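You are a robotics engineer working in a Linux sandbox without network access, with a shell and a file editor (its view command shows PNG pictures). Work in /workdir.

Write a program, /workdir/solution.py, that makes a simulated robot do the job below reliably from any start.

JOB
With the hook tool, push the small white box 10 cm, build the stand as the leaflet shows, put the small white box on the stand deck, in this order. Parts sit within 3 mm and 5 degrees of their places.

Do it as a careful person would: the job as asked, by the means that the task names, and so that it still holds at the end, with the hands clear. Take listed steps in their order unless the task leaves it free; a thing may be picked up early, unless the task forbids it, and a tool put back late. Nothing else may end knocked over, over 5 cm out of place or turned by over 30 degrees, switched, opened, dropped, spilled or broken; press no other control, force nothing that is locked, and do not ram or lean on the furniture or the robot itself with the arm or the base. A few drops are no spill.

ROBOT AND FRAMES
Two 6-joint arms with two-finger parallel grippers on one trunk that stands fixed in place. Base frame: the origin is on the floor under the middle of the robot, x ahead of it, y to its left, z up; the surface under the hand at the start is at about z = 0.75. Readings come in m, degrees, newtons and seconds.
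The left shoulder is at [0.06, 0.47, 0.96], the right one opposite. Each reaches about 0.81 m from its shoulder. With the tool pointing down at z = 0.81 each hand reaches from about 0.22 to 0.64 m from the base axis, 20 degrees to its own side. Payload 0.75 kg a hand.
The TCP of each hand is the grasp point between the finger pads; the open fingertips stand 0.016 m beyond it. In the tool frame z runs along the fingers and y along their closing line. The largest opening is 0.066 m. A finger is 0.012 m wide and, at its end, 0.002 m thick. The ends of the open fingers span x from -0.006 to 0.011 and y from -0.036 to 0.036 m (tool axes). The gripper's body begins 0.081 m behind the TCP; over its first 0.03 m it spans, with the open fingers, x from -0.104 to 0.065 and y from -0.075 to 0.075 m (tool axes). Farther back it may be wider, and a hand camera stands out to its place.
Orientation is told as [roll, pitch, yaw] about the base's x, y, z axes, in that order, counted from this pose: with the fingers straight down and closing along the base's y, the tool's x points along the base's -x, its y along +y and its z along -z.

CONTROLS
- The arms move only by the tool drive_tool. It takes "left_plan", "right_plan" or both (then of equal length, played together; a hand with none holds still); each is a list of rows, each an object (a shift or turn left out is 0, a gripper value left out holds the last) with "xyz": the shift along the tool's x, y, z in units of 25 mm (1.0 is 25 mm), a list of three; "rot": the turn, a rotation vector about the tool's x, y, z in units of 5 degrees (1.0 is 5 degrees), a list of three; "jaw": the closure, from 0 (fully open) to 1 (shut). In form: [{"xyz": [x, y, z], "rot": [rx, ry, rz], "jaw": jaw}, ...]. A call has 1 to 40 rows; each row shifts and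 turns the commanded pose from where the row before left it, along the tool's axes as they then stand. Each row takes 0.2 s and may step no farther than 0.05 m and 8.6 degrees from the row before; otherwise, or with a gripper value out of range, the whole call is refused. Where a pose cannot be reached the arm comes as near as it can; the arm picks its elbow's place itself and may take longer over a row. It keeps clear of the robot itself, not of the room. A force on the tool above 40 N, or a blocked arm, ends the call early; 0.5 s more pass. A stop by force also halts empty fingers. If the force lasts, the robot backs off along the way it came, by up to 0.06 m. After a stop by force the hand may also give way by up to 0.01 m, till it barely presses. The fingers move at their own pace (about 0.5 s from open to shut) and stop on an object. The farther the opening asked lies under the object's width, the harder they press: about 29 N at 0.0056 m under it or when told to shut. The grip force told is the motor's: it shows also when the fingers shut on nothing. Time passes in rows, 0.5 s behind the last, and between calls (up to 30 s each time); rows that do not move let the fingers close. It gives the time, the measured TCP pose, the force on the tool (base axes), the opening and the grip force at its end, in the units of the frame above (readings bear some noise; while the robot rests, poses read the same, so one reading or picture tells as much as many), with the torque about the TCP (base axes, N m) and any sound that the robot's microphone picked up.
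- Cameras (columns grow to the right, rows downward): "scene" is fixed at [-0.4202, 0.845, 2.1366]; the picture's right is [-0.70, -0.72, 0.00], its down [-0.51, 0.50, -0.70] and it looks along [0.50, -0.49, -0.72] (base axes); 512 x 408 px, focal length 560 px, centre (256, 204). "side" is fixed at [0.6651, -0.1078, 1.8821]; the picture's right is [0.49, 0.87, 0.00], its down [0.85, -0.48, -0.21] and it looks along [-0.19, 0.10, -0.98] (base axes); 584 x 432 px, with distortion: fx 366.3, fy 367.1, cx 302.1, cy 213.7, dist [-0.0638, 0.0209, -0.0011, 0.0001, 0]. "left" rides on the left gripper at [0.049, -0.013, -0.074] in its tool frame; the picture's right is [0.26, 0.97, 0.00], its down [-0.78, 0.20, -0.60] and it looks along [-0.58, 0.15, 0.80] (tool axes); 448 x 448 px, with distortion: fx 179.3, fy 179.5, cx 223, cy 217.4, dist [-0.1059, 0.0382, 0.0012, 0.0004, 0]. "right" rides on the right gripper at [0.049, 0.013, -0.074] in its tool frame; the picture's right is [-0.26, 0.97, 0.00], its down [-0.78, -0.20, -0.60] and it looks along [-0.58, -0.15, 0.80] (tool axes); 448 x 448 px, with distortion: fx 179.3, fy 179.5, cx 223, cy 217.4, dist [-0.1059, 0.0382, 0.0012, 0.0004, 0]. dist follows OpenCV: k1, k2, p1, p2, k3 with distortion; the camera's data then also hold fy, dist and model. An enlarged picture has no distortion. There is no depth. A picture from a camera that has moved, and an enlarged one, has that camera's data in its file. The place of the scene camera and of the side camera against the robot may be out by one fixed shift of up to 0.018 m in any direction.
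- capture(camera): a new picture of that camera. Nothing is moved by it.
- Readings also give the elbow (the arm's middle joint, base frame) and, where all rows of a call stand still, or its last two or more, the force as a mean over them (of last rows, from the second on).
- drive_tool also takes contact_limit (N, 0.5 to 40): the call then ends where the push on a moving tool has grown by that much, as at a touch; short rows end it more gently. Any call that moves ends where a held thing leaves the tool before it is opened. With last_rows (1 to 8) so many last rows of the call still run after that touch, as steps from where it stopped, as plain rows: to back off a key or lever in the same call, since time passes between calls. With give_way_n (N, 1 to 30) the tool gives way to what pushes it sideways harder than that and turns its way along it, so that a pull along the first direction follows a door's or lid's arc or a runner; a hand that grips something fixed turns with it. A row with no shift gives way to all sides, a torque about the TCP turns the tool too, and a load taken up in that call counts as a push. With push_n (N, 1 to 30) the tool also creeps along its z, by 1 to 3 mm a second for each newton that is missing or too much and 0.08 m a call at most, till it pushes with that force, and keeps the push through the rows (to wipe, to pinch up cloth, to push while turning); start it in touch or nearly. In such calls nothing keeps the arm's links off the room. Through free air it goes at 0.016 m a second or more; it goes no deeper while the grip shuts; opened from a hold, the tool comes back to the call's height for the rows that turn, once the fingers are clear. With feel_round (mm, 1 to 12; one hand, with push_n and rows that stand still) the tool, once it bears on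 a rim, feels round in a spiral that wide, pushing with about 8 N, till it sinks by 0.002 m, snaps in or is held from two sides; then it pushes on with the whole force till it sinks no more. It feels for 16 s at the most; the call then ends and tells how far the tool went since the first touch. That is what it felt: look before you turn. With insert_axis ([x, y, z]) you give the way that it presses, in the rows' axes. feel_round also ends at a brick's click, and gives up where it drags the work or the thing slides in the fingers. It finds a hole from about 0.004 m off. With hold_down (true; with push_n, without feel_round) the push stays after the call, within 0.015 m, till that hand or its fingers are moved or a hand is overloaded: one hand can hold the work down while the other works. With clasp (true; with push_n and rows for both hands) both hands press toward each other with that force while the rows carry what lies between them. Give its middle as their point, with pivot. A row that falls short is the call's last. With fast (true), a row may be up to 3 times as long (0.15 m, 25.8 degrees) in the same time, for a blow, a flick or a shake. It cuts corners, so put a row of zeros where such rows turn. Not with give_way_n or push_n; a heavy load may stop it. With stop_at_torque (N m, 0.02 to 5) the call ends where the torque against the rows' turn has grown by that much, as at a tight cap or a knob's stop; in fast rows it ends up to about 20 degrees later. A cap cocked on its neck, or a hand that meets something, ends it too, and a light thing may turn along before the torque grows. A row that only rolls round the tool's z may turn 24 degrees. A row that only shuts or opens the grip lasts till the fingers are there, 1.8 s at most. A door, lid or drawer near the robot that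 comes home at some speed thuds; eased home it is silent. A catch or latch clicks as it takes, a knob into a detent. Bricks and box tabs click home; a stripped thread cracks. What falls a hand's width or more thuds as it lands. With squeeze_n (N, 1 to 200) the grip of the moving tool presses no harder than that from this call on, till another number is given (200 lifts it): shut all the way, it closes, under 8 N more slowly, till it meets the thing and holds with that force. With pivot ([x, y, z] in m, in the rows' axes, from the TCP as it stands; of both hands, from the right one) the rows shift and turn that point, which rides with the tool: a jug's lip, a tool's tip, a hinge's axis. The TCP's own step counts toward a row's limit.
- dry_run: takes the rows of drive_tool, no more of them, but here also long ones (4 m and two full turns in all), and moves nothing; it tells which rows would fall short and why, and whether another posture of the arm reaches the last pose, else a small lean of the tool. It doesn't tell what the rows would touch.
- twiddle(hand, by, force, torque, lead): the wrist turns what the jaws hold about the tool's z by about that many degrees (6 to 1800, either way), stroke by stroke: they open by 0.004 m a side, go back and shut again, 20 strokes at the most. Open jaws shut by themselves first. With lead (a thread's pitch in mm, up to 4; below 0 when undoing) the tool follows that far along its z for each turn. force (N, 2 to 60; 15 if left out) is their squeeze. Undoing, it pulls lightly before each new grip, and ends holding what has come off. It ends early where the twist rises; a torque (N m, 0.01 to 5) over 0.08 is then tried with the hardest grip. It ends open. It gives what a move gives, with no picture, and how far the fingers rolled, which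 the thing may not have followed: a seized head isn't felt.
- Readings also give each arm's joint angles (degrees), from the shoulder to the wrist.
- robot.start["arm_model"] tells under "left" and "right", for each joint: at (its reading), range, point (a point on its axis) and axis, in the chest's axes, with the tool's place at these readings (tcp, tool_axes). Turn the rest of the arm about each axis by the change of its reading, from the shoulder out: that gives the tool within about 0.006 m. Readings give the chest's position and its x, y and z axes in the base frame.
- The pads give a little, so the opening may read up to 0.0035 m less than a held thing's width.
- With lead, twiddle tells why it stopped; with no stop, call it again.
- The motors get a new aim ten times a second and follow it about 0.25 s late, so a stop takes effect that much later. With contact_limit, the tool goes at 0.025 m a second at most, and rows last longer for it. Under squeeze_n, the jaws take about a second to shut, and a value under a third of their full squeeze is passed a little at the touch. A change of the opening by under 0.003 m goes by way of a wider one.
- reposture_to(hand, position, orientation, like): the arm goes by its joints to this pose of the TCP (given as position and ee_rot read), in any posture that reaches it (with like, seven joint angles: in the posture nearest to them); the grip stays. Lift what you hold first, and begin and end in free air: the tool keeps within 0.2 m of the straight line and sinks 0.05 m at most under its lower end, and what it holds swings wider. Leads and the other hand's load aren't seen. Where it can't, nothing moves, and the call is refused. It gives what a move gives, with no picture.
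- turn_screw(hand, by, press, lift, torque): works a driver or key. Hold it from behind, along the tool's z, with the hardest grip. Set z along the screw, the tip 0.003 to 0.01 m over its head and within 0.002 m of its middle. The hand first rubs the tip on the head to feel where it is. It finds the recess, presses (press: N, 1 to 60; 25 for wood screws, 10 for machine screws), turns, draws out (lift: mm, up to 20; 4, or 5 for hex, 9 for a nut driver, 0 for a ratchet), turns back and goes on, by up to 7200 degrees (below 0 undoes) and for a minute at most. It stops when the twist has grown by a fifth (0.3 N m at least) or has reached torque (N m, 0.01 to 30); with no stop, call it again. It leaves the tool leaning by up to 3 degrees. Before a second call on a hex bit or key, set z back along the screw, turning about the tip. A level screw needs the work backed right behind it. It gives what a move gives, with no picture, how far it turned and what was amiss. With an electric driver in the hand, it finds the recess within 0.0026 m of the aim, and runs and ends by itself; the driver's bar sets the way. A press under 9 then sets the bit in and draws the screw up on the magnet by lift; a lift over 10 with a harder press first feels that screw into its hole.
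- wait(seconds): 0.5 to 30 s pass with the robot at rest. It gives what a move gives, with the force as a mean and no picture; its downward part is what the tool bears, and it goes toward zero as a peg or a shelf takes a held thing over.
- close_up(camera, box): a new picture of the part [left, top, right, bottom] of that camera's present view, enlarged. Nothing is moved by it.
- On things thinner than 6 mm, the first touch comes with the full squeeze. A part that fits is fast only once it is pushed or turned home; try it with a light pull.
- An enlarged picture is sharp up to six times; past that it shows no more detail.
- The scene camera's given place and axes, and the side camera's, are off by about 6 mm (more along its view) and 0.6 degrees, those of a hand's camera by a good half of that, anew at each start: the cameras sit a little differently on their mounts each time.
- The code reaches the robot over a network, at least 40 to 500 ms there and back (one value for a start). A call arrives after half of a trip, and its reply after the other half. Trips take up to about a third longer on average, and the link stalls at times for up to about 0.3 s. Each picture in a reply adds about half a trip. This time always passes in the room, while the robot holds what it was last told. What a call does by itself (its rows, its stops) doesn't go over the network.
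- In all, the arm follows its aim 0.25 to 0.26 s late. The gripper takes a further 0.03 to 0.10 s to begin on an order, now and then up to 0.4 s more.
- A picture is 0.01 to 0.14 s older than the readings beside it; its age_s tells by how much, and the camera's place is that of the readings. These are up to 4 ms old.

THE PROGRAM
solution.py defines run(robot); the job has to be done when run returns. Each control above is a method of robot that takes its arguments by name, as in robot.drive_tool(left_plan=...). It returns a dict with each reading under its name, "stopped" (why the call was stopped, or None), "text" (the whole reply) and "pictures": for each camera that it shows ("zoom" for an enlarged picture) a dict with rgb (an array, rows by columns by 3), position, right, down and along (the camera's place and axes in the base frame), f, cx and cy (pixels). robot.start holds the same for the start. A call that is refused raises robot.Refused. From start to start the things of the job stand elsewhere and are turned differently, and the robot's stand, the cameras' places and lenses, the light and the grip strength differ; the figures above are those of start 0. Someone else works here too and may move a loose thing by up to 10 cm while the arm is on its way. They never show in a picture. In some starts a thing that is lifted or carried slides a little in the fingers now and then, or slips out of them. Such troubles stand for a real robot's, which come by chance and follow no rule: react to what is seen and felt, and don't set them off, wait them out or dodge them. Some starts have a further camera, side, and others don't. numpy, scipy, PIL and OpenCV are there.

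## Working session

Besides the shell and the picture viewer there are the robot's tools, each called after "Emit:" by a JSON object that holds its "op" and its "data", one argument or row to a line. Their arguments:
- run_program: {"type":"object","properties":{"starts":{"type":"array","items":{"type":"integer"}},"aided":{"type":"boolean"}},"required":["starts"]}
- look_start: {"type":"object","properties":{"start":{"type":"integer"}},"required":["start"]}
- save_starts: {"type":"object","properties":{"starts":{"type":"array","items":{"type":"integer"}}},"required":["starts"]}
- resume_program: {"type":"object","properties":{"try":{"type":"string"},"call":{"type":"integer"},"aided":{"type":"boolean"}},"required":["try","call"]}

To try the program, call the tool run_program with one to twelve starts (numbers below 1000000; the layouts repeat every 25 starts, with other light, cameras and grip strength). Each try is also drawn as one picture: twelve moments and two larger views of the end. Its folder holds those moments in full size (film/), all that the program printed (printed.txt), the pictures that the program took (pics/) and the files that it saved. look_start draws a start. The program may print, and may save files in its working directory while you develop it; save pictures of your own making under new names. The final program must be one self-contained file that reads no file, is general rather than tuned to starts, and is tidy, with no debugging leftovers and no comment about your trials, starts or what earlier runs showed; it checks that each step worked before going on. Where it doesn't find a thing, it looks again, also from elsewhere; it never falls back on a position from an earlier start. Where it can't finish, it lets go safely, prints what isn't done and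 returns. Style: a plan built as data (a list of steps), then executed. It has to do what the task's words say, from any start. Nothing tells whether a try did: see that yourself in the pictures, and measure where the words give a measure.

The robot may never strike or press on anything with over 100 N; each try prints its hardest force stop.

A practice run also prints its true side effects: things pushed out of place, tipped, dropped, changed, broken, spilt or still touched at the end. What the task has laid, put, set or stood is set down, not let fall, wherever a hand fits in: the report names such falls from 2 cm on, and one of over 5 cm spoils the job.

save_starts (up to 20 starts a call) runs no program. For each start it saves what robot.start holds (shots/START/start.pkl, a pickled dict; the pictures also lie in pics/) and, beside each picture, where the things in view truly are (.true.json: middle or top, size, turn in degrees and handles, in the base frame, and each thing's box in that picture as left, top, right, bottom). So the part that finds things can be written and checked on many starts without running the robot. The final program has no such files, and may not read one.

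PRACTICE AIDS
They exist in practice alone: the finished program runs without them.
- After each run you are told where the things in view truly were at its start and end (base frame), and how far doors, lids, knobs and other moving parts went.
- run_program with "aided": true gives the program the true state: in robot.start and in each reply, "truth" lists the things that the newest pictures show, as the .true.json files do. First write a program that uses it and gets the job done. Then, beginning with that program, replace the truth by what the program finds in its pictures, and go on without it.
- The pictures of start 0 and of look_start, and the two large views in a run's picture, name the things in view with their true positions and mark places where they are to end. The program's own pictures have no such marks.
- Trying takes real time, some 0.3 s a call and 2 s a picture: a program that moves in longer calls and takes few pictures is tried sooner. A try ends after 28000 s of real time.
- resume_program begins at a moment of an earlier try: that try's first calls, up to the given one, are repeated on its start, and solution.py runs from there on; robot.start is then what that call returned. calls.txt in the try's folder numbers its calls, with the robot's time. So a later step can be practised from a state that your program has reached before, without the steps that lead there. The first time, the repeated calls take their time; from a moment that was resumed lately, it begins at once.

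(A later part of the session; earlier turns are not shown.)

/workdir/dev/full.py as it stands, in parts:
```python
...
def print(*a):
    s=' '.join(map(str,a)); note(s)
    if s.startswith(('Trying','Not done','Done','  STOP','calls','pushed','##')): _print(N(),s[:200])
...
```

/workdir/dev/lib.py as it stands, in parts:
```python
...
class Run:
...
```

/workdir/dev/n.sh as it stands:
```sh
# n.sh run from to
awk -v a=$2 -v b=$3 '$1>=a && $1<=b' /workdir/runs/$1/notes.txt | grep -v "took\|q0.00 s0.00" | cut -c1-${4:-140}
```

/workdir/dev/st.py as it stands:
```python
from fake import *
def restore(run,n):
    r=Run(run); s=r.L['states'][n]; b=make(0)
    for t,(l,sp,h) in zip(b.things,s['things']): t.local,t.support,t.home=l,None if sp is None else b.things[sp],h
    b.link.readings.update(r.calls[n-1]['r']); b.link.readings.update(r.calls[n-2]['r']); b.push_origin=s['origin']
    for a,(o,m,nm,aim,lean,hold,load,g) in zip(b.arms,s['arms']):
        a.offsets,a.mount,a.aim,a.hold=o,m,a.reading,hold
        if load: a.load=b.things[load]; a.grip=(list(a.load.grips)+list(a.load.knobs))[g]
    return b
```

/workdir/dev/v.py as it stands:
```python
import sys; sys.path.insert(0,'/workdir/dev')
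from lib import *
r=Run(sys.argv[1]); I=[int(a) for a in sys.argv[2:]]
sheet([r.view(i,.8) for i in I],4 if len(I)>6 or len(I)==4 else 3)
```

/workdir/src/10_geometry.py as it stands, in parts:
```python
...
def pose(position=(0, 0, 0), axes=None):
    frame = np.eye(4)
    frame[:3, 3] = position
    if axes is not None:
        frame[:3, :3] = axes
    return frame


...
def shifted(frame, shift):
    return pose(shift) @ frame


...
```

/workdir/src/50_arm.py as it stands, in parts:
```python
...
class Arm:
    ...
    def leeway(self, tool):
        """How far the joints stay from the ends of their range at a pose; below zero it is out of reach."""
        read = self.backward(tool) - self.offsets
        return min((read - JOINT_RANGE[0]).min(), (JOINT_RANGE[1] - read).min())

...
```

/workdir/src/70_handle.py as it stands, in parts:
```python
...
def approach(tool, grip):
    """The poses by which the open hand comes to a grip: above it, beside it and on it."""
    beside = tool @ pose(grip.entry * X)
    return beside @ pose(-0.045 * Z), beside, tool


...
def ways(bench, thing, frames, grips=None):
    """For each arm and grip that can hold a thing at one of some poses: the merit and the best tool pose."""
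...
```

```bash
cd /workdir/dev; cat fake.py | head -80; cat > /tmp/t.py <<'EOF'
from st import *
r=Run('027_start142'); print(sorted(r.L['states']))
b=restore('027_start142',642)
h=b.hook
print(h.pose.round(3))
for a in b.arms:
    print(a.side, max(np.degrees(min(a.leeway(t) for t in (shifted(h.pose@g.tool,0.03*Z),*approach(h.pose@g.tool,g)))) for g in h.grips))
print(ways(b,h,[h.pose]).__len__())
EOF
PYTHONPATH=. python /tmp/t.py; sed -n 1,172p ../src/50_arm.py
```

```text
"""Kinematic-only run of the job on true layouts."""
import sys; sys.path.insert(0,'/workdir/dev')
import lib; from lib import *
from common import truth,start
import traceback
class Robot:
    class Refused(Exception): pass
    def __init__(s,i): s.start=start(i); s.rows=0
def setread(a,T):
    R=a.link.readings; R[a.side+'_position']=T[:3,3]; R[a.side+'_ee_rot']=Rotation.from_matrix(T[:3,:3]@DOWN).as_euler('xyz',True)
def drive(a,rows,**k):
    a.link.robot.rows+=len(rows); setread(a,a.aim)
    for r in rows:
        if 'jaw' in r: a.link.readings[a.side+'_grip_width']=a.grip.width if r['jaw']==1 else WIDEST*(1-r['jaw'])
Arm.drive=drive; Arm.lag=lambda a,j:0; Arm.strain=lambda *a:0; Arm.nudge=lambda a,g:(setattr(a,'aim',g),setread(a,g)); Arm.anchor=lambda a:1
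Bench.sight=lambda *a:True
def ch(b,a): a.load.pose=a.tool@a.hold; return True
lib.see_hold=ch; lib.sits=lambda *a:True; Arm.press=lambda a,*k:setattr(a.link,'clicked',True); lib.print=lambda *a:0
TIP=[0]
def tpd(box):
    if TIP[0]: TIP[0]-=1; return box.pose@spin(np.random.randint(4)*np.pi/2)
lib.tipped=tpd
def make(i):
    T=truth(i); b=Bench(Robot(i))
    b.base.pose=tp(T['stand base']); b.box.pose=tp(T['small white box']); b.hook.pose=tp(T['hook tool'],0)@pose((-.2085,-.0835,0)); b.deck.pose=tp(T['stand deck'],-.016)
    for l,t in zip(b.legs,T['legs']): l.pose=tp(t)
    for c,p in b.posts.items():
        t=T.get(c+' marker post',dict(centre=[.3,-.5+.05*len(c),.77],yaw=0,foot_top_z=[.75],tilt=0)); p.pose=tp(t)
        if t['tilt']>60: p.pose=flat(*t['centre'][:2],float(__import__('os').environ.get('LY',50))*DEG,.758)@pose(axes=turn(90*DEG*Y))@pose(-p.centre)
    b.trays[0].pose=tp(T['leg tray']); b.trays[1].pose=tp(T['deck tray']) if 'deck tray' in T else flat(.38,-.36,-np.pi/2)
    h=b.hook.pose; b.leaflet.pose=tp(T['box stand leaflet'])@pose((0,-.094,0)) if 'box stand leaflet' in T else flat(.68,place(h,(.44,0,0))[1]-.26,-np.pi/2)
    for t in b.things: t.home=t.pose
    return b
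def paint(im,b,things,col):
    P=lambda p:tuple(map(int,(190-p[1]*280,280-p[0]*280)))
    for t in things:
        for q in cover(t.shape,t.pose) if isinstance(t,Thing) else cover(*t): cv2.circle(im,P(q),max(1,int(q[3]*280)),col,-1)
def desc(a,g):
    return '%s%d'%(a.side[0],(list(a.load.grips)+list(a.load.knobs)).index(g))
if __name__=='__main__':
  for i in map(int,sys.argv[1:]):
    b=make(i); im=np.full((240,380,3),255,np.uint8); paint(im,b,b.things,(200,200,200)); out=[]; t0=time.time()
    def tk(b,a,t,g,tool,f=take): f(b,a,t,g,tool); out.append('%s:%s/%d'%(t.name[:4],desc(a,g),a.leeway(a.tool)/DEG))
    def rl(a,f=release): out[-1]+='>%d'%(a.leeway(a.tool)/DEG); f(a)
    def bs(b,h,f=best_stroke):
        r=f(b,h); o=b.box.pose[:3,3]
        if len(h)==1 and b.holder(b.hook):
            s=r[1]; w=unit((s[3]-s[1])[:3,3]); paint(im,b,[(HOOK,s[1])],(255,180,120)); b.next=flat(*(o)[:2],bearing(w))
        return r
    def st(a,*k,f=Arm.settle if not hasattr(Arm,'_s') else Arm._s):
        Arm._s=f; f(a,*k)
        if getattr(b,"next",None) is not None: b.box.pose=b.next; b.next=None
    lib.take,lib.release,lib.best_stroke,Arm.settle=tk,rl,bs,st
    try:
        clear_hands(b); push_box(b); paint(im,b,[b.box],(0,0,255)); lay_hook(b); paint(im,b,[b.hook],(0,160,0)); draw_base(b); paint(im,b,[b.base],(0,0,0))
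        paint(im,b,b.posts.values(),(255,0,255))
        for k in range(4): fit_leg(b,k)
        fit_deck(b)
        for c in PINS: fit_post(b,c)
        check_deck(b); put_box(b); return_hook(b); clear_hands(b)
    except Failed as e: out.append('FAILED %s @%s'%(e,[f.name for f in traceback.extract_tb(e.__traceback__)][1:]))
    print(i,'%.0fs rows %d'%(time.time()-t0,b.link.robot.rows),' '.join(out),flush=True); cv2.putText(im,str(i),(5,20),0,.6,(0,0,0)); cv2.imwrite('/tmp/f%02d.png'%i,im)


# ---------------------------------------------------------------- the arms

UPPER_ARM, FOREARM, HAND = np.array([0.06, 0, 0.3]), 0.3, 0.1998
DOWN = np.diag([-1.0, 1.0, -1.0])
WIDEST = 0.066
JOINT_RANGE = np.array([[-150, -60, 26, -150, 16, -168], [150, 68, 165, 150, 120, 168]]) * DEG
STIFFNESS = np.array([43, 265, 227, 10, 37, 10])
FRICTION = np.array([[-0.12, -0.39, -0.62, -0.2, -0.2, -0.2], [0.12, 0.3, -0.08, 0.2, 0.1, 0.2]]) * DEG
SLACK = 0.08 * DEG
SAG_PER_REACH = np.array([[0, -4.15, 0, 0, 0, 0], [0, -1.18, 0, 0, 0, 0]]) * DEG
FINGER_BALLS = np.array([(x, y, z, radius) for xs, y, z, radius in [
    ((0, 6), 1.5, 14, 2), ((-2, 6), 3.5, 7, 3), ((-4, 7), 5, 0, 4), ((-6, 8), 8, -10, 5.5),
    ((-8, 8), 11, -22, 8), ((-10, 10), 17, -40, 12), ((-12, 4), 24, -62, 17)] for x in xs]) / 1000
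BODY_BALLS = np.array([(x, y, -100, 21) for x in (-18, 18) for y in (-56, -28, 0, 28, 56)]
                      + [(x, y, -100, 22) for x in (-84, -55) for y in (-15, 15)]
                      + [(56, -12, -90, 26), (56, 12, -90, 26), (-55, 0, -135, 42), (0, 0, -140, 48)]) / 1000


def attitude(yaw, tilt=0.0, roll=0.0):
    """Tool axes with the fingers tilted from straight down toward yaw, then rolled sideways."""
    return turn(yaw * Z) @ turn(roll * X) @ turn(-tilt * Y) @ DOWN


def eased(count):
    """Shares of a way, one for each row, that start and end softly."""
    return (1 - np.cos(np.pi * np.arange(1, count + 1) / count)) / 2


class Link:
    """The robot, its latest readings and whether a part was last heard to click home rather than come loose."""

    def __init__(self, robot):
        self.robot, self.readings, self.clicked = robot, dict(robot.start), False

    def call(self, control, **arguments):
        try:
            reply = getattr(self.robot, control)(**arguments)
        except self.robot.Refused as refusal:
            raise Failed(f"{control} was refused: {refusal}") from refusal
        self.readings.update(reply)
        for sound in re.findall(r"snap|click|pop", str(reply.get("heard"))):
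            self.clicked = sound != "pop"
        return reply


class Arm:
    """One arm. True joint angles are those read plus offsets; aim is the pose last commanded."""

    def __init__(self, link, side):
        self.link, self.side = link, side
        self.sign = 1 if side == "left" else -1
        self.shoulder = np.array([0.06, 0.47 * self.sign, 0.96])
        self.lens = link.robot.start["pictures"][side]
        axes = Rotation.from_matrix(np.array([self.lens[key] for key in ("right", "down", "along")]).T).as_matrix()
        self.nominal_mount = self.mount = inverse(self.reading) @ pose(self.lens["position"], axes)
        self.offsets, self.lean, self.trim = np.zeros(6), np.zeros(6), np.zeros(3)
        self.aim = self.reading
        self.load, self.grip, self.hold = None, None, None

    def read(self, name):
        return self.link.readings[f"{self.side}_{name}"]

    @property
    def reading(self):
        return pose(self.read("position"), Rotation.from_euler("xyz", self.read("ee_rot"), True).as_matrix() @ DOWN)

    @property
    def joints(self):
        return self.backward(self.reading) + self.offsets

    @property
    def tool(self):
        return self.forward(self.joints)

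    @property
    def opening(self):
        return self.read("grip_width")

    @property
    def holds(self):
        return self.load is not None and abs(self.opening - self.grip.width) < 0.006

    def links(self, joints):
        """The elbow, the wrist and the tool's pose."""
        waist = turn(joints[0] * Z)
        forearm = waist @ turn((joints[1] + joints[2]) * Y)
        elbow = self.shoulder + waist @ turn(joints[1] * Y) @ UPPER_ARM
        wrist = elbow + FOREARM * forearm[:, 2]
        axes = forearm @ turn(joints[3] * Z) @ turn(joints[4] * Y) @ turn(joints[5] * Z)
        return elbow, wrist, pose(wrist + HAND * axes[:, 2], axes)

    def forward(self, joints):
        return self.links(joints)[2]

    def backward(self, tool):
        """The joint angles for a pose of the tool; beyond reach, those of the outstretched arm."""
        wrist = tool[:3, 3] - HAND * tool[:3, 2] - self.shoulder
        span, upper, crook = length(wrist), length(UPPER_ARM), np.arctan2(UPPER_ARM[0], UPPER_ARM[2])
        lift = np.arccos(np.clip((upper ** 2 + span ** 2 - FOREARM ** 2) / (2 * upper * span), -1, 1))
        bend = np.arccos(np.clip((span ** 2 - upper ** 2 - FOREARM ** 2) / (2 * upper * FOREARM), -1, 1))
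        arm = bearing(wrist), np.arccos(wrist[2] / span) - lift - crook, bend + crook
        rest = (turn(arm[0] * Z) @ turn((arm[1] + arm[2]) * Y)).T @ tool[:3, :3]
        return np.r_[arm, bearing(rest[:, 2]), np.arccos(min(rest[2, 2], 1)), np.arctan2(rest[2, 1], -rest[2, 0])]

    def leeway(self, tool):
        """How far the joints stay from the ends of their range at a pose; below zero it is out of reach."""
        read = self.backward(tool) - self.offsets
        return min((read - JOINT_RANGE[0]).min(), (JOINT_RANGE[1] - read).min())

    def raised(self, joints, height):
        """Joint angles with the tool lifted to a height, and drawn in where the arm is too short for that."""
        _, wrist, tool = self.links(joints)
        lift = (height - tool[2, 3]) * Z
        if lift[2] <= 0:
            return joints
        wrist = wrist + lift - self.shoulder
        excess = max(0, length(wrist[:2]) - np.sqrt(0.59 ** 2 - wrist[2] ** 2))
        return np.clip(self.backward(shifted(tool, lift - excess * heading(bearing(wrist)))), *JOINT_RANGE)

    def balls(self, joints, opening=None):
        """Centres and radii of balls that cover the hand and the arm."""
        finger = FINGER_BALLS + (0, (self.opening if opening is None else opening) / 2, 0, 0)
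        hand = np.vstack([finger, finger * (1, -1, 1, 1), BODY_BALLS])
        elbow, wrist, tool = self.links(joints)
        arm = np.linspace(wrist, elbow, 6)
        return np.vstack([np.c_[place(tool, hand[:, :3]), hand[:, 3]], np.c_[arm, [0.045] * len(arm)]])

    def lag(self, joints):
        """How far each motor has to aim beyond its joint, against sag and friction, for the way that it leans."""
        reach = length((place(self.forward(joints), -HAND / 2 * Z) - self.shoulder)[:2])
        falling, rising = FRICTION + reach * SAG_PER_REACH
        return (rising + falling + self.lean * (rising - falling)) / 2

    def strain(self, force, point):
        """How far each motor has to aim beyond its joint for the tool to exert a force at a point."""
        joints = self.joints
        local = place(inverse(self.forward(joints)), point)
        levers = np.array([place(self.forward(joints + 1e-6 * d), local) - point for d in np.eye(6)]) / 1e-6
        return levers @ force / STIFFNESS

    def rows(self, path, strain=0.0):
        """The rows that lead the joints along a path; the first takes up the friction."""
        rows, before = [], self.joints
        self.lean = (path[min(2, len(path) - 1)] - before) / SLACK
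        for joints in [before, *path]:
            self.lean = np.clip(self.lean + (joints - before) / SLACK * (len(path) > 1), -1, 1)
            rows += self.rows_to(shifted(self.forward(joints - self.offsets + self.lag(joints) + strain), self.trim))
            before = joints
        return rows

    def rows_to(self, aim):
        start, way = self.aim, untwist(inverse(self.aim) @ aim)
        count, rows = 1 + int(max(length(way[:3]) / 0.048, length(way[3:]) / (8.4 * DEG))), []
        for index in range(count):
            goal = between(start, aim, (index + 1) / count)
            step, self.aim = untwist(inverse(self.aim) @ goal), goal
            rows.append({"xyz": (step[:3] / 0.025).tolist(), "rot": (step[3:] / (5 * DEG)).tolist()})
        return rows

    def drive(self, rows, **options):
        for first in range(0, len(rows), 40):
            self.heed(self.link.call("drive_tool", **{f"{self.side}_plan": rows[first:first + 40]}, **options))

    def heed(self, reply):
        """After a move that was cut short, aim at where the arm has got to."""
        if reply["stopped"] or "out of reach" in reply["text"]:
            self.aim = self.reading
            self.command()
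            raise Failed(f"the {self.side} arm was stopped ({reply['stopped'] or 'out of reach'})")
Traceback (most recent call last):
  File "/tmp/t.py", line 1, in <module>
    from st import *
  File "/workdir/dev/st.py", line 1, in <module>
    from fake import *
  File "/workdir/dev/fake.py", line 3, in <module>
    import lib; from lib import *
    ^^^^^^^^^^
  File "/workdir/dev/lib.py", line 2, in <module>
    for _f in sorted(glob.glob('/workdir/src/*.py')): exec(compile(open(_f).read(),_f,'exec'))
                                                      ~~~~^^^^^^^^^^^^^^^^^^^^^^^^^^^^^^^^^^^^
  File "/workdir/src/10_geometry.py", line 13, in <module>
    import cv2
ModuleNotFoundError: No module named 'cv2'
```

```bash
cd /workdir; bash dev/n.sh 027_start143 425 560 150
```

```text
428 p108 sight l base q0.83 s0.36 ok at [323.6 8.0 750.4] [0.2 0.2 139.9] d[-0.6 -1.0 -0.1] 
429 p109 hold l leg q0.75 w16.4 [0.1 -0.0 -0.1 0.1 -0.0 -0.0] 
437 settle 4 nudges, miss [-0.2 -0.4 0.2 -0.1 -0.1 -0.0]
440   TEXT 440 heard: snap
440 press 4 dz 0.9 clicked True
441 press 2 dz 1.0 clicked True
441 release leg at [307.8 70.7 765.0] [0.0 -0.3 -100.2] w16.4
445 p110 sight l base q0.82 s0.60 ok at [323.3 7.9 750.6] [0.2 0.1 139.7] d[-0.4 -0.0 0.2] 
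446 p111 sight l leg q0.67 s0.94 ok at [305.8 72.5 764.5] [-2.5 0.9 -100.5] d[-1.9 1.8 -0.9] 
446 sits leg True dz 0.1 xy 3.0
446 == put the deck on the legs (949 s)
451 p112 sight r deck q0.77 s1.00 ok at [463.5 -329.1 767.0] [0.0 0.0 106.5] d[0.1 -0.1 0.1] 
451 take deck r7 leeway 27
455 p113 sight r deck q0.85 s0.83 ok at [463.2 -329.2 766.8] [-0.2 -0.0 106.5] d[-0.2 -0.1 -0.2] 
461 settle 2 nudges, miss [0.7 0.5 -0.3 -0.1 -0.1 0.1]
464 p114 hold r deck q0.82 w9.5 [0.3 0.4 0.1 -0.1 -0.1 -0.3] 
467 p115 hold r deck q0.74 w9.5 [0.1 0.1 -0.0 -0.0 -0.1 -0.1] 
468 p116 sight r base q0.47 s0.12 NO at [323.9 5.6 750.5] [0.2 0.1 139.6] d[0.6 -2.3 -0.1] 
471 p117 sight l base q0.75 s0.54 ok at [323.5 8.3 750.1] [0.3 0.1 139.8] d[0.2 0.3 -0.6] 
481 p119 sight l base q0.75 s0.54 ok at [323.9 8.3 749.5] [0.2 0.1 139.7] d[0.4 0.1 -0.5] 
484 p120 hold r deck q0.82 w9.5 [0.0 -0.0 -0.0 -0.2 0.0 -0.1] 
488 settle 2 nudges, miss [0.0 -0.3 -0.7 0.1 0.1 -0.1]
496 p122 sight l base q0.75 s0.51 ok at [323.7 7.7 750.0] [0.4 -0.0 139.7] d[-0.2 -0.6 0.5] 
499 p123 hold r deck q0.79 w9.5 [0.0 0.0 -0.1 0.3 -0.8 -0.0] 
509 settle 5 nudges, miss [0.2 -1.0 0.5 0.3 -0.1 0.2]
514 p124 sight r base q0.04 s0.03 NO at [322.1 4.5 750.0] [0.4 -0.0 139.4] d[-1.6 -3.2 -0.0] 
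517 p125 sight l base q0.73 s0.54 ok at [323.9 8.2 750.0] [0.5 -0.1 139.7] d[0.2 0.4 0.0] 
520 p126 hold r deck q0.80 w9.5 [0.0 -0.0 -0.0 0.2 -0.1 -0.0] 
528 settle 4 nudges, miss [0.0 -0.3 1.5 0.4 -0.2 0.1]
536 p128 sight l base q0.74 s0.53 ok at [323.9 7.9 749.9] [0.5 -0.1 139.7] d[0.0 -0.2 -0.1] 
539 p129 hold r deck q0.80 w9.5 [0.0 -0.0 0.0 0.0 0.1 0.1] 
545 settle 3 nudges, miss [0.2 0.7 0.4 0.3 -0.1 -0.0]
550 p130 sight r base q0.04 s0.03 NO at [322.2 4.6 749.9] [0.5 -0.1 139.5] d[-1.7 -3.3 -0.0] 
553 p131 sight l base q0.74 s0.55 ok at [323.5 8.1 749.9] [0.5 -0.1 139.7] d[-0.4 0.2 0.0] 
556 p132 hold r deck q0.81 w9.5 [0.0 -0.0 -0.0 0.0 -0.2 -0.1] 
```

```bash
cd /workdir/dev; PYTHONPATH=.:$PYTHONPATH python /tmp/t.py; cd ..; bash dev/n.sh 027_start143 560 880 150 | grep -v "sight . base\|hold r deck"; bash dev/n.sh 027_start143 250 446 150 | grep "sight . leg\|sits\|release leg\|press [0-9]"; cat src/40_shapes.py | sed -n 1,50p
```

```text
[0, 4, 58, 138, 176, 193, 219, 269, 308, 351, 426, 480, 518, 561, 601, 604, 642, 660]
[[-0.95 -0.30 -0.01 0.87]
 [0.30 -0.95 0.00 0.20]
 [-0.01 -0.00 1.00 0.77]
 [0.00 0.00 0.00 1.00]]
left -14.401333021208453
right -14.67874684557124
0
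566 settle 5 nudges, miss [0.3 0.8 0.5 -0.2 0.0 -0.0]
585 settle 4 nudges, miss [0.1 0.2 -0.2 0.1 -0.0 0.1]
600 settle 2 nudges, miss [0.4 0.1 -0.4 0.1 -0.1 0.1]
617 settle 3 nudges, miss [0.1 0.5 0.3 0.0 -0.1 0.0]
632 settle 2 nudges, miss [-0.3 -0.2 -0.4 0.1 0.0 0.1]
651 settle 4 nudges, miss [0.4 -0.3 0.3 0.2 0.2 -0.2]
652 Trying to put the deck on the legs: the deck doesn't go on.
681 settle 4 nudges, miss [0.3 0.0 1.2 0.2 -0.1 -0.0]
698 settle 3 nudges, miss [0.0 0.1 0.3 -0.1 0.0 0.0]
715 settle 3 nudges, miss [-0.2 0.0 0.5 0.1 -0.2 0.0]
728 settle 1 nudges, miss [-0.2 -0.0 -0.1 0.4 -0.1 0.1]
749 settle 5 nudges, miss [0.5 -0.0 1.4 0.2 0.1 0.3]
770 settle 5 nudges, miss [0.2 0.4 0.4 0.1 -0.1 -0.1]
789 settle 4 nudges, miss [-0.2 0.2 1.0 0.1 0.0 0.1]
810 settle 5 nudges, miss [-0.1 -0.8 -0.0 0.2 -0.1 -0.1]
813 press 2 dz 0.7 clicked False
813 release deck at [323.1 6.6 834.2] [0.9 -0.1 139.8] w9.5
818 p176 sight r deck q0.80 s0.83 ok at [323.3 6.9 832.8] [-0.4 0.1 139.7] d[0.2 0.2 -1.4] 
818 sits deck True dz 1.5 xy 2.5
818 == press the red post on its pin (1640 s)
821 p177 sight r red post q0.93 s0.87 ok at [297.4 -282.9 752.7] [-0.4 -0.6 0.0] d[-0.9 0.6 -0.6] 
821 take red post r0 leeway 26
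826 p178 sight r red post q0.94 s1.00 ok at [297.7 -283.4 753.8] [0.2 -0.1 0.0] d[0.3 -0.5 1.1] 
834 settle 3 nudges, miss [0.4 0.6 -0.8 0.0 0.0 0.0]
837 p179 hold r red post q0.89 w14.7 [-0.3 -0.0 -0.3 -0.9 0.1 0.0] 
840 p180 hold r red post q0.86 w14.7 [0.0 0.0 0.0 0.1 0.1 -0.0] 
841 p181 sight r deck q0.80 s0.61 ok at [324.2 7.6 832.1] [-0.5 -0.4 139.9] d[0.9 0.7 -0.6] 
846 p182 sight r deck q0.91 s0.42 ok at [324.3 7.6 832.5] [-0.5 -0.2 139.8] d[0.1 0.0 0.3] 
847 p183 hold r red post q0.88 w14.7 [0.1 0.0 -0.1 0.2 -0.1 -0.0] 
853 settle 3 nudges, miss [0.1 -0.5 0.0 0.0 0.1 -0.3]
858 p184 sight r deck q0.90 s0.42 ok at [323.9 7.8 832.4] [-0.4 -0.2 140.2] d[-0.4 0.2 -0.0] 
859 p185 hold r red post q0.85 w14.7 [-0.2 0.0 0.1 0.6 0.7 -0.0] 
863 settle 2 nudges, miss [-0.1 -0.1 0.1 -0.0 -0.1 0.1]
865   TEXT 865 heard: snap
866 press 2 dz 0.8 clicked True
866 release red post at [349.3 -77.3 840.9] [-0.2 -0.8 94.8] w14.7
870 p186 sight r deck q0.81 s0.55 ok at [324.6 8.5 832.6] [-0.2 -0.2 140.4] d[0.7 0.6 0.2] 
871 p187 sight r red post q0.91 s1.00 ok at [349.4 -77.4 840.8] [0.2 0.0 95.0] d[-1.0 -0.9 -0.4] 
871 sits red post True dz 0.7 xy 0.3
871 == press the green post on its pin (1714 s)
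874 p188 sight r green post q0.92 s1.00 ok at [386.4 -150.3 749.4] [0.0 0.3 -0.0] d[0.5 1.9 1.3] 
874 take green post r1 leeway 22
878 p189 sight r green post q0.95 s1.00 ok at [386.2 -150.4 749.7] [-0.3 -0.1 0.0] d[-0.2 -0.2 0.3] 
285 p76 sight l leg q0.91 s0.83 ok at [304.9 393.6 754.5] [2.0 0.9 0.3] d[-1.3 4.6 0.2] 
289 p77 sight l leg q0.93 s0.78 ok at [306.0 392.5 754.7] [0.5 -0.1 0.2] d[1.2 -1.1 0.2] 
318 press 4 dz 1.0 clicked True
319 press 2 dz 1.0 clicked True
319 release leg at [338.4 -54.4 765.4] [0.5 0.1 64.9] w16.4
324 p84 sight l leg q0.81 s0.86 ok at [336.8 -52.4 764.8] [3.1 -0.7 64.7] d[-1.8 1.9 -0.8] 
324 sits leg True dz 0.2 xy 3.3
327 p85 sight l leg q0.83 s0.84 ok at [319.9 492.4 754.1] [-2.5 0.5 -0.1] d[-1.1 -0.2 0.4] 
331 p86 sight l leg q0.84 s0.86 ok at [322.1 493.0 754.6] [-1.8 -1.0 0.3] d[2.2 0.6 0.5] 
356 press 4 dz 0.5 clicked True
357 press 2 dz 1.1 clicked True
357 release leg at [387.6 3.5 764.5] [0.0 -0.3 -175.4] w16.4
362 p93 sight l leg q0.73 s0.86 ok at [385.3 5.7 764.4] [-1.8 -2.2 -175.4] d[-2.6 2.3 -0.1] 
362 sits leg True dz 0.5 xy 3.4
365 p94 sight l leg q0.84 s0.84 ok at [427.6 477.9 753.3] [-2.0 1.8 -0.3] d[-2.5 0.8 -0.2] 
369 p95 sight l leg q0.80 s0.92 ok at [428.7 477.3 753.4] [-2.0 0.9 -0.2] d[1.1 -0.6 0.1] 
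397 press 4 dz 0.6 clicked True
398 press 2 dz 0.9 clicked True
398 release leg at [258.9 12.3 765.4] [-0.2 -0.3 -130.4] w16.4
403 p102 sight l leg q0.77 s0.89 ok at [257.4 15.1 764.2] [-2.6 0.3 -130.5] d[-1.3 2.2 -1.2] 
403 sits leg True dz 0.8 xy 2.8
406 p103 sight l leg q0.76 s0.84 ok at [412.9 374.9 754.2] [-1.6 2.1 -1.1] d[-3.6 0.6 0.2] 
410 p104 sight l leg q0.80 s0.92 ok at [413.8 374.6 753.7] [-2.0 1.5 -0.9] d[1.0 -0.3 -0.6] 
440 press 4 dz 0.9 clicked True
441 press 2 dz 1.0 clicked True
441 release leg at [307.8 70.7 765.0] [0.0 -0.3 -100.2] w16.4
446 p111 sight l leg q0.67 s0.94 ok at [305.8 72.5 764.5] [-2.5 0.9 -100.5] d[-1.9 1.8 -0.9] 
446 sits leg True dz 0.1 xy 3.0


# ---------------------------------------------------------------- shapes
# Each frame lies in the middle of the thing's underside; the hook's is where its two axes meet.

SOCKETS = [(x, y) for x in (-0.052, 0.052) for y in (-0.038, 0.038)]
PINS = {"red": (-0.074, 0.05), "green": (0.074, 0.05), "blue": (0.074, -0.05)}
POST_BODIES = {"red": 0.045, "green": 0.032, "blue": 0.02}
BASE_TOP, SOCKET_TOP, SPIGOT, SHOULDER, LEG_TOP = 0.0114, 0.028, 0.014, 0.0685, 0.076
DECK_TOP, PIN_TOP, HANDLE = 0.008, 0.019, np.array([0, 0.057, 0.032])
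BOX_SIDE, PIPE = 0.068, 0.0195
BOX_TAGS = (0xED70, 0x539D, 0x5F15, 0xCE4B, 0xFDFB, 0x9787)  # the 4 x 4 cells on its lid, sides and underside
SQUARE = np.array([(-1, -1), (-1, 1), (1, 1), (1, -1)])
HOOK_MARKS = np.array([(0.137, 0, 0), (0, 0.1255, 0)])


def post_shape(colour):
    body = POST_BODIES[colour]
    return [upright((0, 0), 0, body, 0.008, HUES[colour], HUES[colour], EITHER),
            upright((0, 0), body, body + 0.005, 0.0024, DARK), Ball((0, 0, body + 0.013), 0.008, EITHER)]


def hook_shape():
    angles = np.linspace(-50, 50, 6) * DEG
    arc = (PIPE + 2e-4) * np.c_[0 * angles, np.sin(angles), np.cos(angles)]
    mark = np.vstack([arc - 0.017 * X, arc[::-1] + 0.017 * X])
    return [Rod(0.07 * X, 0.44 * X, PIPE, LIGHT, None, EITHER), Rod(0.07 * Y, 0.19 * Y, PIPE, LIGHT, None, EITHER),
            Rod(0.025 * X, 0.07 * X, 0.023), Rod(0.025 * Y, 0.07 * Y, 0.023), Ball((0.012, 0.012, 0), 0.025),
            Print(mark + HOOK_MARKS[0], DARK), Print(mark[:, [1, 0, 2]] + HOOK_MARKS[1], DARK)]


def leaflet_shape():
    """The sheet with its three boldest drawings, and the block that it leans on."""
    sheet = turn(60 * DEG * X).T / 1000
    drawings = [([(-198.4, 190), (-163.8, 216.4), (-106.9, 191.7), (-138.8, 165.3)], DARK),
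                ([(2.2, 210.8), (34.8, 234.8), (95, 210.8), (63.4, 185.7)], YELLOW),
                (SQUARE * (46, 33.2) + (149.2, 63.6), YELLOW)]
    corners = np.array(list(itertools.product((-210, 210), (0, 301), (-3, 0))))
    return ([Hull(corners @ sheet), block((-0.2, 0.1, 0), (0.2, 0.19, 0.12))]
            + [Print(np.array(polygon) @ sheet[:2], contrast) for polygon, contrast in drawings])


def wedges(opening, back, front, *looks):
    """A piece of both fingers between two cross sections, each given as z, x span and y span."""
    return [Hull([(x, side * (opening / 2 + y), z) for z, xs, ys in (back, front) for x in xs for y in ys],
                 *looks, floor=back[0]) for side in (-1, 1)]


def finger_blinds(opening):
    """What the fingers hide from their camera, with a margin."""
```

```bash
cd /workdir; cat dev/n.sh; cat dev/ins.py; cat dev/tail.py dev/full.py
```

```text
# n.sh run from to
awk -v a=$2 -v b=$3 '$1>=a && $1<=b' /workdir/runs/$1/notes.txt | grep -v "took\|q0.00 s0.00" | cut -c1-${4:-140}
import sys,re; sys.path.insert(0,'/workdir/dev')
from lib import *
from collections import defaultdict
S=defaultdict(list)
for d in sorted(glob.glob('/workdir/runs/'+sys.argv[1])):
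    r=Run(d); L=open(d+'/notes.txt').read().split('\n'); pecks=0; first=None
    for l in L:
        m=re.match(r'(\d+) (.*)',l)
        if not m: continue
        n,s=int(m[1]),m[2]
        if s.startswith('take '): name=s.split()[-4]; h={'l':'left','r':'right'}[s.split()[-3][0]]; pecks=-1; first=None; F=[]
        if s.startswith('settle'): pecks+=1; ns=n
        if s.startswith('press'):
            F.append(s.split()[1]); first=first or n
        if s.startswith('release') and first:
            z=lambda k:r.calls[k-1]['arms'][h]['tool'][2,3]*1e3
            S[name].append('%d:%.1f/%.1f/%s'%(pecks,z(ns+1)-z(n),z(ns+2)-z(n),F[-2:][0])); first=None
for k,v in S.items(): print(k,' '.join(v))


# ---- development logging
import pickle as _pk, time as _time, base64 as _b64, traceback as _tb
np.set_printoptions(linewidth=200,suppress=True,formatter={'float':lambda v:'%.1f'%v})
LOG={'calls':[],'pics':[],'fits':[],'states':{}}; B=[None]; TR={}
_call=Link.call
def _truth(r):
    for t in r.get('truth') or []:
        if 'centre' in t:
            if t['name']=='stand leg':
                L=TR.setdefault('legs',[]); L[:]=[l for l in L if length(np.array(l['centre'])-t['centre'])>.02]+[t]
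            else: TR[t['name']]=t
def call(self,control,**kw):
    r=_call(self,control,**kw); _truth(r)
    e=dict(name=control,kw=kw,r={k:v for k,v in r.items() if k!='pictures'})
    if B[0]: e['arms']={a.side:dict(aim=a.aim,rising=a.lean,offsets=a.offsets,tool=a.tool) for a in B[0].arms}
    LOG['calls'].append(e)
    if r.get('stopped'): print('  STOP',len(LOG['calls']),r['stopped'])
    for l in r['text'].split('\n'):
        if any(w in l.lower() for w in('sound','heard','click','thud','out of reach','went')): print('  TEXT',len(LOG['calls']),l[:200])
    return r
Link.call=call
_picture=Arm.picture
def picture(self,points):
    p=_picture(self,points); p.index=len(LOG['pics'])
    LOG['pics'].append(dict(n=len(LOG['calls']),side=self.side,camera=p.camera,f=p.focus,c=p.middle+.5,tool=self.tool,opening=self.opening,points=np.mean(points,0),truth=self.link.readings.get('truth')))
    return p
Arm.picture=picture
_fit=fit
def fit(shape,guess,doubt,pictures,*a,**k):
    r=_fit(shape,guess,doubt,pictures,*a,**k)
    name=next((t.name for t in B[0].things if t.shape is shape),'?')
    LOG['fits'].append(dict(name=name,pics=[p.index for p in pictures],guess=guess,pose=r.pose,quality=r.quality))
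    return r
_init=Bench.__init__
def init(self,robot):
    _init(self,robot); B[0]=self; _truth(robot.start); LOG['start']={k:v for k,v in robot.start.items() if k!='pictures'}
Bench.__init__=init
def N(): return len(LOG['calls'])
def show(T): return '%s %s'%(T[:3,3]*1e3,Rotation.from_matrix(T[:3,:3]).as_euler('xyz',True))
def save_log(): _pk.dump(LOG,open('log.pkl','wb')); print('calls',N(),'pics',len(LOG['pics']),'clock',B[0].link.readings['clock'],'cpu %.0f'%_time.process_time())

def note(s): LOG.setdefault('notes',[]).append('%d %s'%(N(),s))
def tr_of(t):
    key={'base':'stand base','box':'small white box','hook':'hook tool','deck':'stand deck','leaflet':'box stand leaflet'}.get(t.name,t.name.replace(' post',' marker post'))
    C=[c for c in B[0].link.readings.get('truth') or [] if 'centre' in c and c['name'].endswith(key)]
    if not C or not t.known: return ''
    m=place(t.pose,(.2085,.0835,0)) if t.name=='hook' else t.middle
    c=min(C,key=lambda c:length(m-c['centre'])); return 'err%s y%d t%d'%((m-c['centre'])*1e3,c['yaw'],c['tilt'])
SIX=np.array([1e3]*3+[1/DEG]*3)
_see_hold=see_hold
def see_hold(b,a):
    h=a.hold; n=len(LOG['fits']); r=_see_hold(b,a)
    note('p%d hold %s %s q%.2f w%.1f %s %s'%(len(LOG['pics'])-1,a.side[0],a.load.name,max(f['quality'] for f in LOG['fits'][n:]),a.opening*1e3,untwist(pose(-PAD)@a.hold@inverse(h)@pose(PAD))*SIX,tr_of(a.load))); return r
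_seen=Thing.seen; LAST=[None]
def seen(self,*a,**k):
    LAST[0]=r=_seen(self,*a,**k); return r
Thing.seen=seen
_sight=Bench.sight
def sight(self,a,t,guess=None):
    g=t.pose if guess is None else guess; r=_sight(self,a,t,guess); f=LAST[0]
    note('p%d sight %s %s q%.2f s%.2f %s at %s d%s %s'%(len(LOG['pics'])-1,a.side[0],t.name,f.quality,f.shown,'ok' if r else 'NO',show(f.pose),(f.pose-g)[:3,3]*1e3,tr_of(t) if r else '')); return r
Bench.sight=sight
_seek=Bench.seek
def seek(self,t,spot,used):
    r=_seek(self,t,spot,used); note('p%d seek %s at %s: %d'%(len(LOG['pics'])-1,t.name,spot[:2]*1e3,len(r))); return r
Bench.seek=seek
_take=take
def take(b,a,t,g,tool):
    note('take %s %s%d leeway %.0f'%(t.name,a.side[0],(list(t.grips)+list(t.knobs)).index(g),a.leeway(tool)/DEG)); _take(b,a,t,g,tool); note('took w%.1f'%(a.opening*1e3))
_release=release
def release(a):
    note('release %s at %s w%.1f'%(a.load.name,show(a.tool@a.hold),a.opening*1e3)); _release(a)
_settle=Arm.settle
def settle(self,goal,*a):
    n=N()
    try: _settle(self,goal,*a)
    finally: note('settle %d nudges, miss %s'%((N()-n)//2,untwist(inverse(self.tool)@goal)*SIX))
Arm.settle=settle
_press=Arm.press
def press(self,goal,force,point):
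    _press(self,goal,force,point); note('press %g dz %.1f clicked %s'%(force,(self.tool-goal)[2,3]*1e3,self.link.clicked))
Arm.press=press
_sits=sits
def sits(t,home,play):
    r=_sits(t,home,play); m=cover(t.shape,t.local)-cover(t.shape,home); note('sits %s %s dz %.1f xy %.1f'%(t.name,r,abs(m[:,2]).max()*1e3,length(m[:,:2]).max()*1e3)); return r
_adjust=adjust
def adjust(b,s):
    r=_adjust(b,s); note('adjust %d misfit %.2f'%(len(s),r)); return r
_print=print
def print(*a):
    s=' '.join(map(str,a)); note(s)
    if s.startswith(('Trying','Not done','Done','  STOP','calls','pushed','##')): _print(N(),s[:200])
_attempt=attempt
def attempt(b,words,*a):
    note('== %s (%.0f s)'%(words,b.link.readings['clock']))
    LOG['states'][N()]=dict(words=words,origin=b.push_origin,arms=[(x.offsets,x.mount,x.nominal_mount,x.aim,x.lean,x.hold,x.load and b.things.index(x.load),x.load and (list(x.load.grips)+list(x.load.knobs)+[x.grip]).index(x.grip)) for x in b.arms],things=[(t.local,b.things.index(t.support) if t.support else None,t.home) for t in b.things])
    r=_attempt(b,words,*a)
    if a[0] is push_box: print('pushed %.1f'%(length(pushed(b))*1e3))
    return r
_run=run
def run(robot):
    try: _run(robot)
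    except Exception: _tb.print_exc()
    finally: save_log(); open('notes.txt','w').write('\n'.join(LOG.get('notes',[]))+'\n')
```

```bash
cd /workdir; python dev/v.py 027_start143 116 119 120 124 176 182; sed -n 196,252p src/50_arm.py
```

```text
    def nudge(self, goal):
        """Make a small move as an absolute command, which is finer than rows, and let the arm come to rest."""
        rows = self.rows([self.backward(goal)])
        if not self.anchor():
            self.drive(rows)
        self.link.call("wait", seconds=0.5)

    def settle(self, goal, tolerance, points=((0, 0, 0),)):
        """Take out what friction and load have left of the way to a pose, as judged at points of the tool."""
        for attempt in range(5):
            self.nudge(goal)
            misses = place(goal, points) - place(self.tool, points)
            worst, miss = length(misses * (1, 1, 0.5)).max(), misses.mean(0)
            if worst < tolerance + 0.0001 * attempt:
                return
            self.trim = np.clip(self.trim + 0.8 * miss - 0.6 * miss.clip(-0.0008, 0.0008), -0.01, 0.01)
        if worst > tolerance + 0.002:
            raise Failed(f"the {self.side} hand doesn't get to its place")

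    def open_to(self, opening):
        self.drive([{"jaw": float(np.clip(1 - opening / WIDEST, 0, 1))}, {}])

    def shut(self, squeeze):
        self.drive([{"jaw": 1.0}] + [{}] * 4, squeeze_n=squeeze)

    def press(self, goal, force, point):
        """Aim at a pose, and so far beyond it that a point of the tool bears down with a force."""
        self.drive(self.rows([self.backward(goal)], self.strain(-force * Z, point)) + [{}])

    def command(self):
        """Command the present aim as an absolute pose; returns the reply, or None if that is refused."""
        angles = Rotation.from_matrix(self.aim[:3, :3] @ DOWN).as_euler("xyz", True)
        with contextlib.suppress(Failed):
            return self.link.call("reposture_to", hand=self.side, position=self.aim[:3, 3].tolist(),
                                  orientation=angles.tolist(), like=list(self.read("joint angles")))

    def anchor(self):
        """Command the present aim anew, since rows only add to it; tells whether that was possible."""
        reply = self.command()
        if reply:
            self.heed(reply)
        return bool(reply)

    def picture(self, points):
        """An enlarged picture of the place of some points."""
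        tool, lens = self.tool, self.lens
        local = place(inverse(tool @ self.mount), points)
        slopes = (local[:, :2] / np.maximum(local[:, 2:], 0.01)).clip(-1.5, 1.5)
        spread = (slopes ** 2).sum(1, keepdims=True)
        bent = slopes * (1 + lens["dist"][0] * spread + lens["dist"][1] * spread ** 2)
        size = min(lens["rgb"].shape[:2])
        pixels = (bent * lens["f"] + (lens["cx"], lens["cy"])).clip(0, size)
        half = np.clip(np.ptp(pixels, axis=0).max() / 2 + 6, size / 9, size / 2)
        middle = np.clip((pixels.min(0) + pixels.max(0)) / 2, half, size - half)
        box = [int(edge) for edge in np.r_[middle - half, middle + half]]
        shot = self.link.call("close_up", camera=self.side, box=box)["pictures"]["zoom"]
        return Picture(shot, tool @ self.mount, [(finger_blinds(self.opening), tool)])
```

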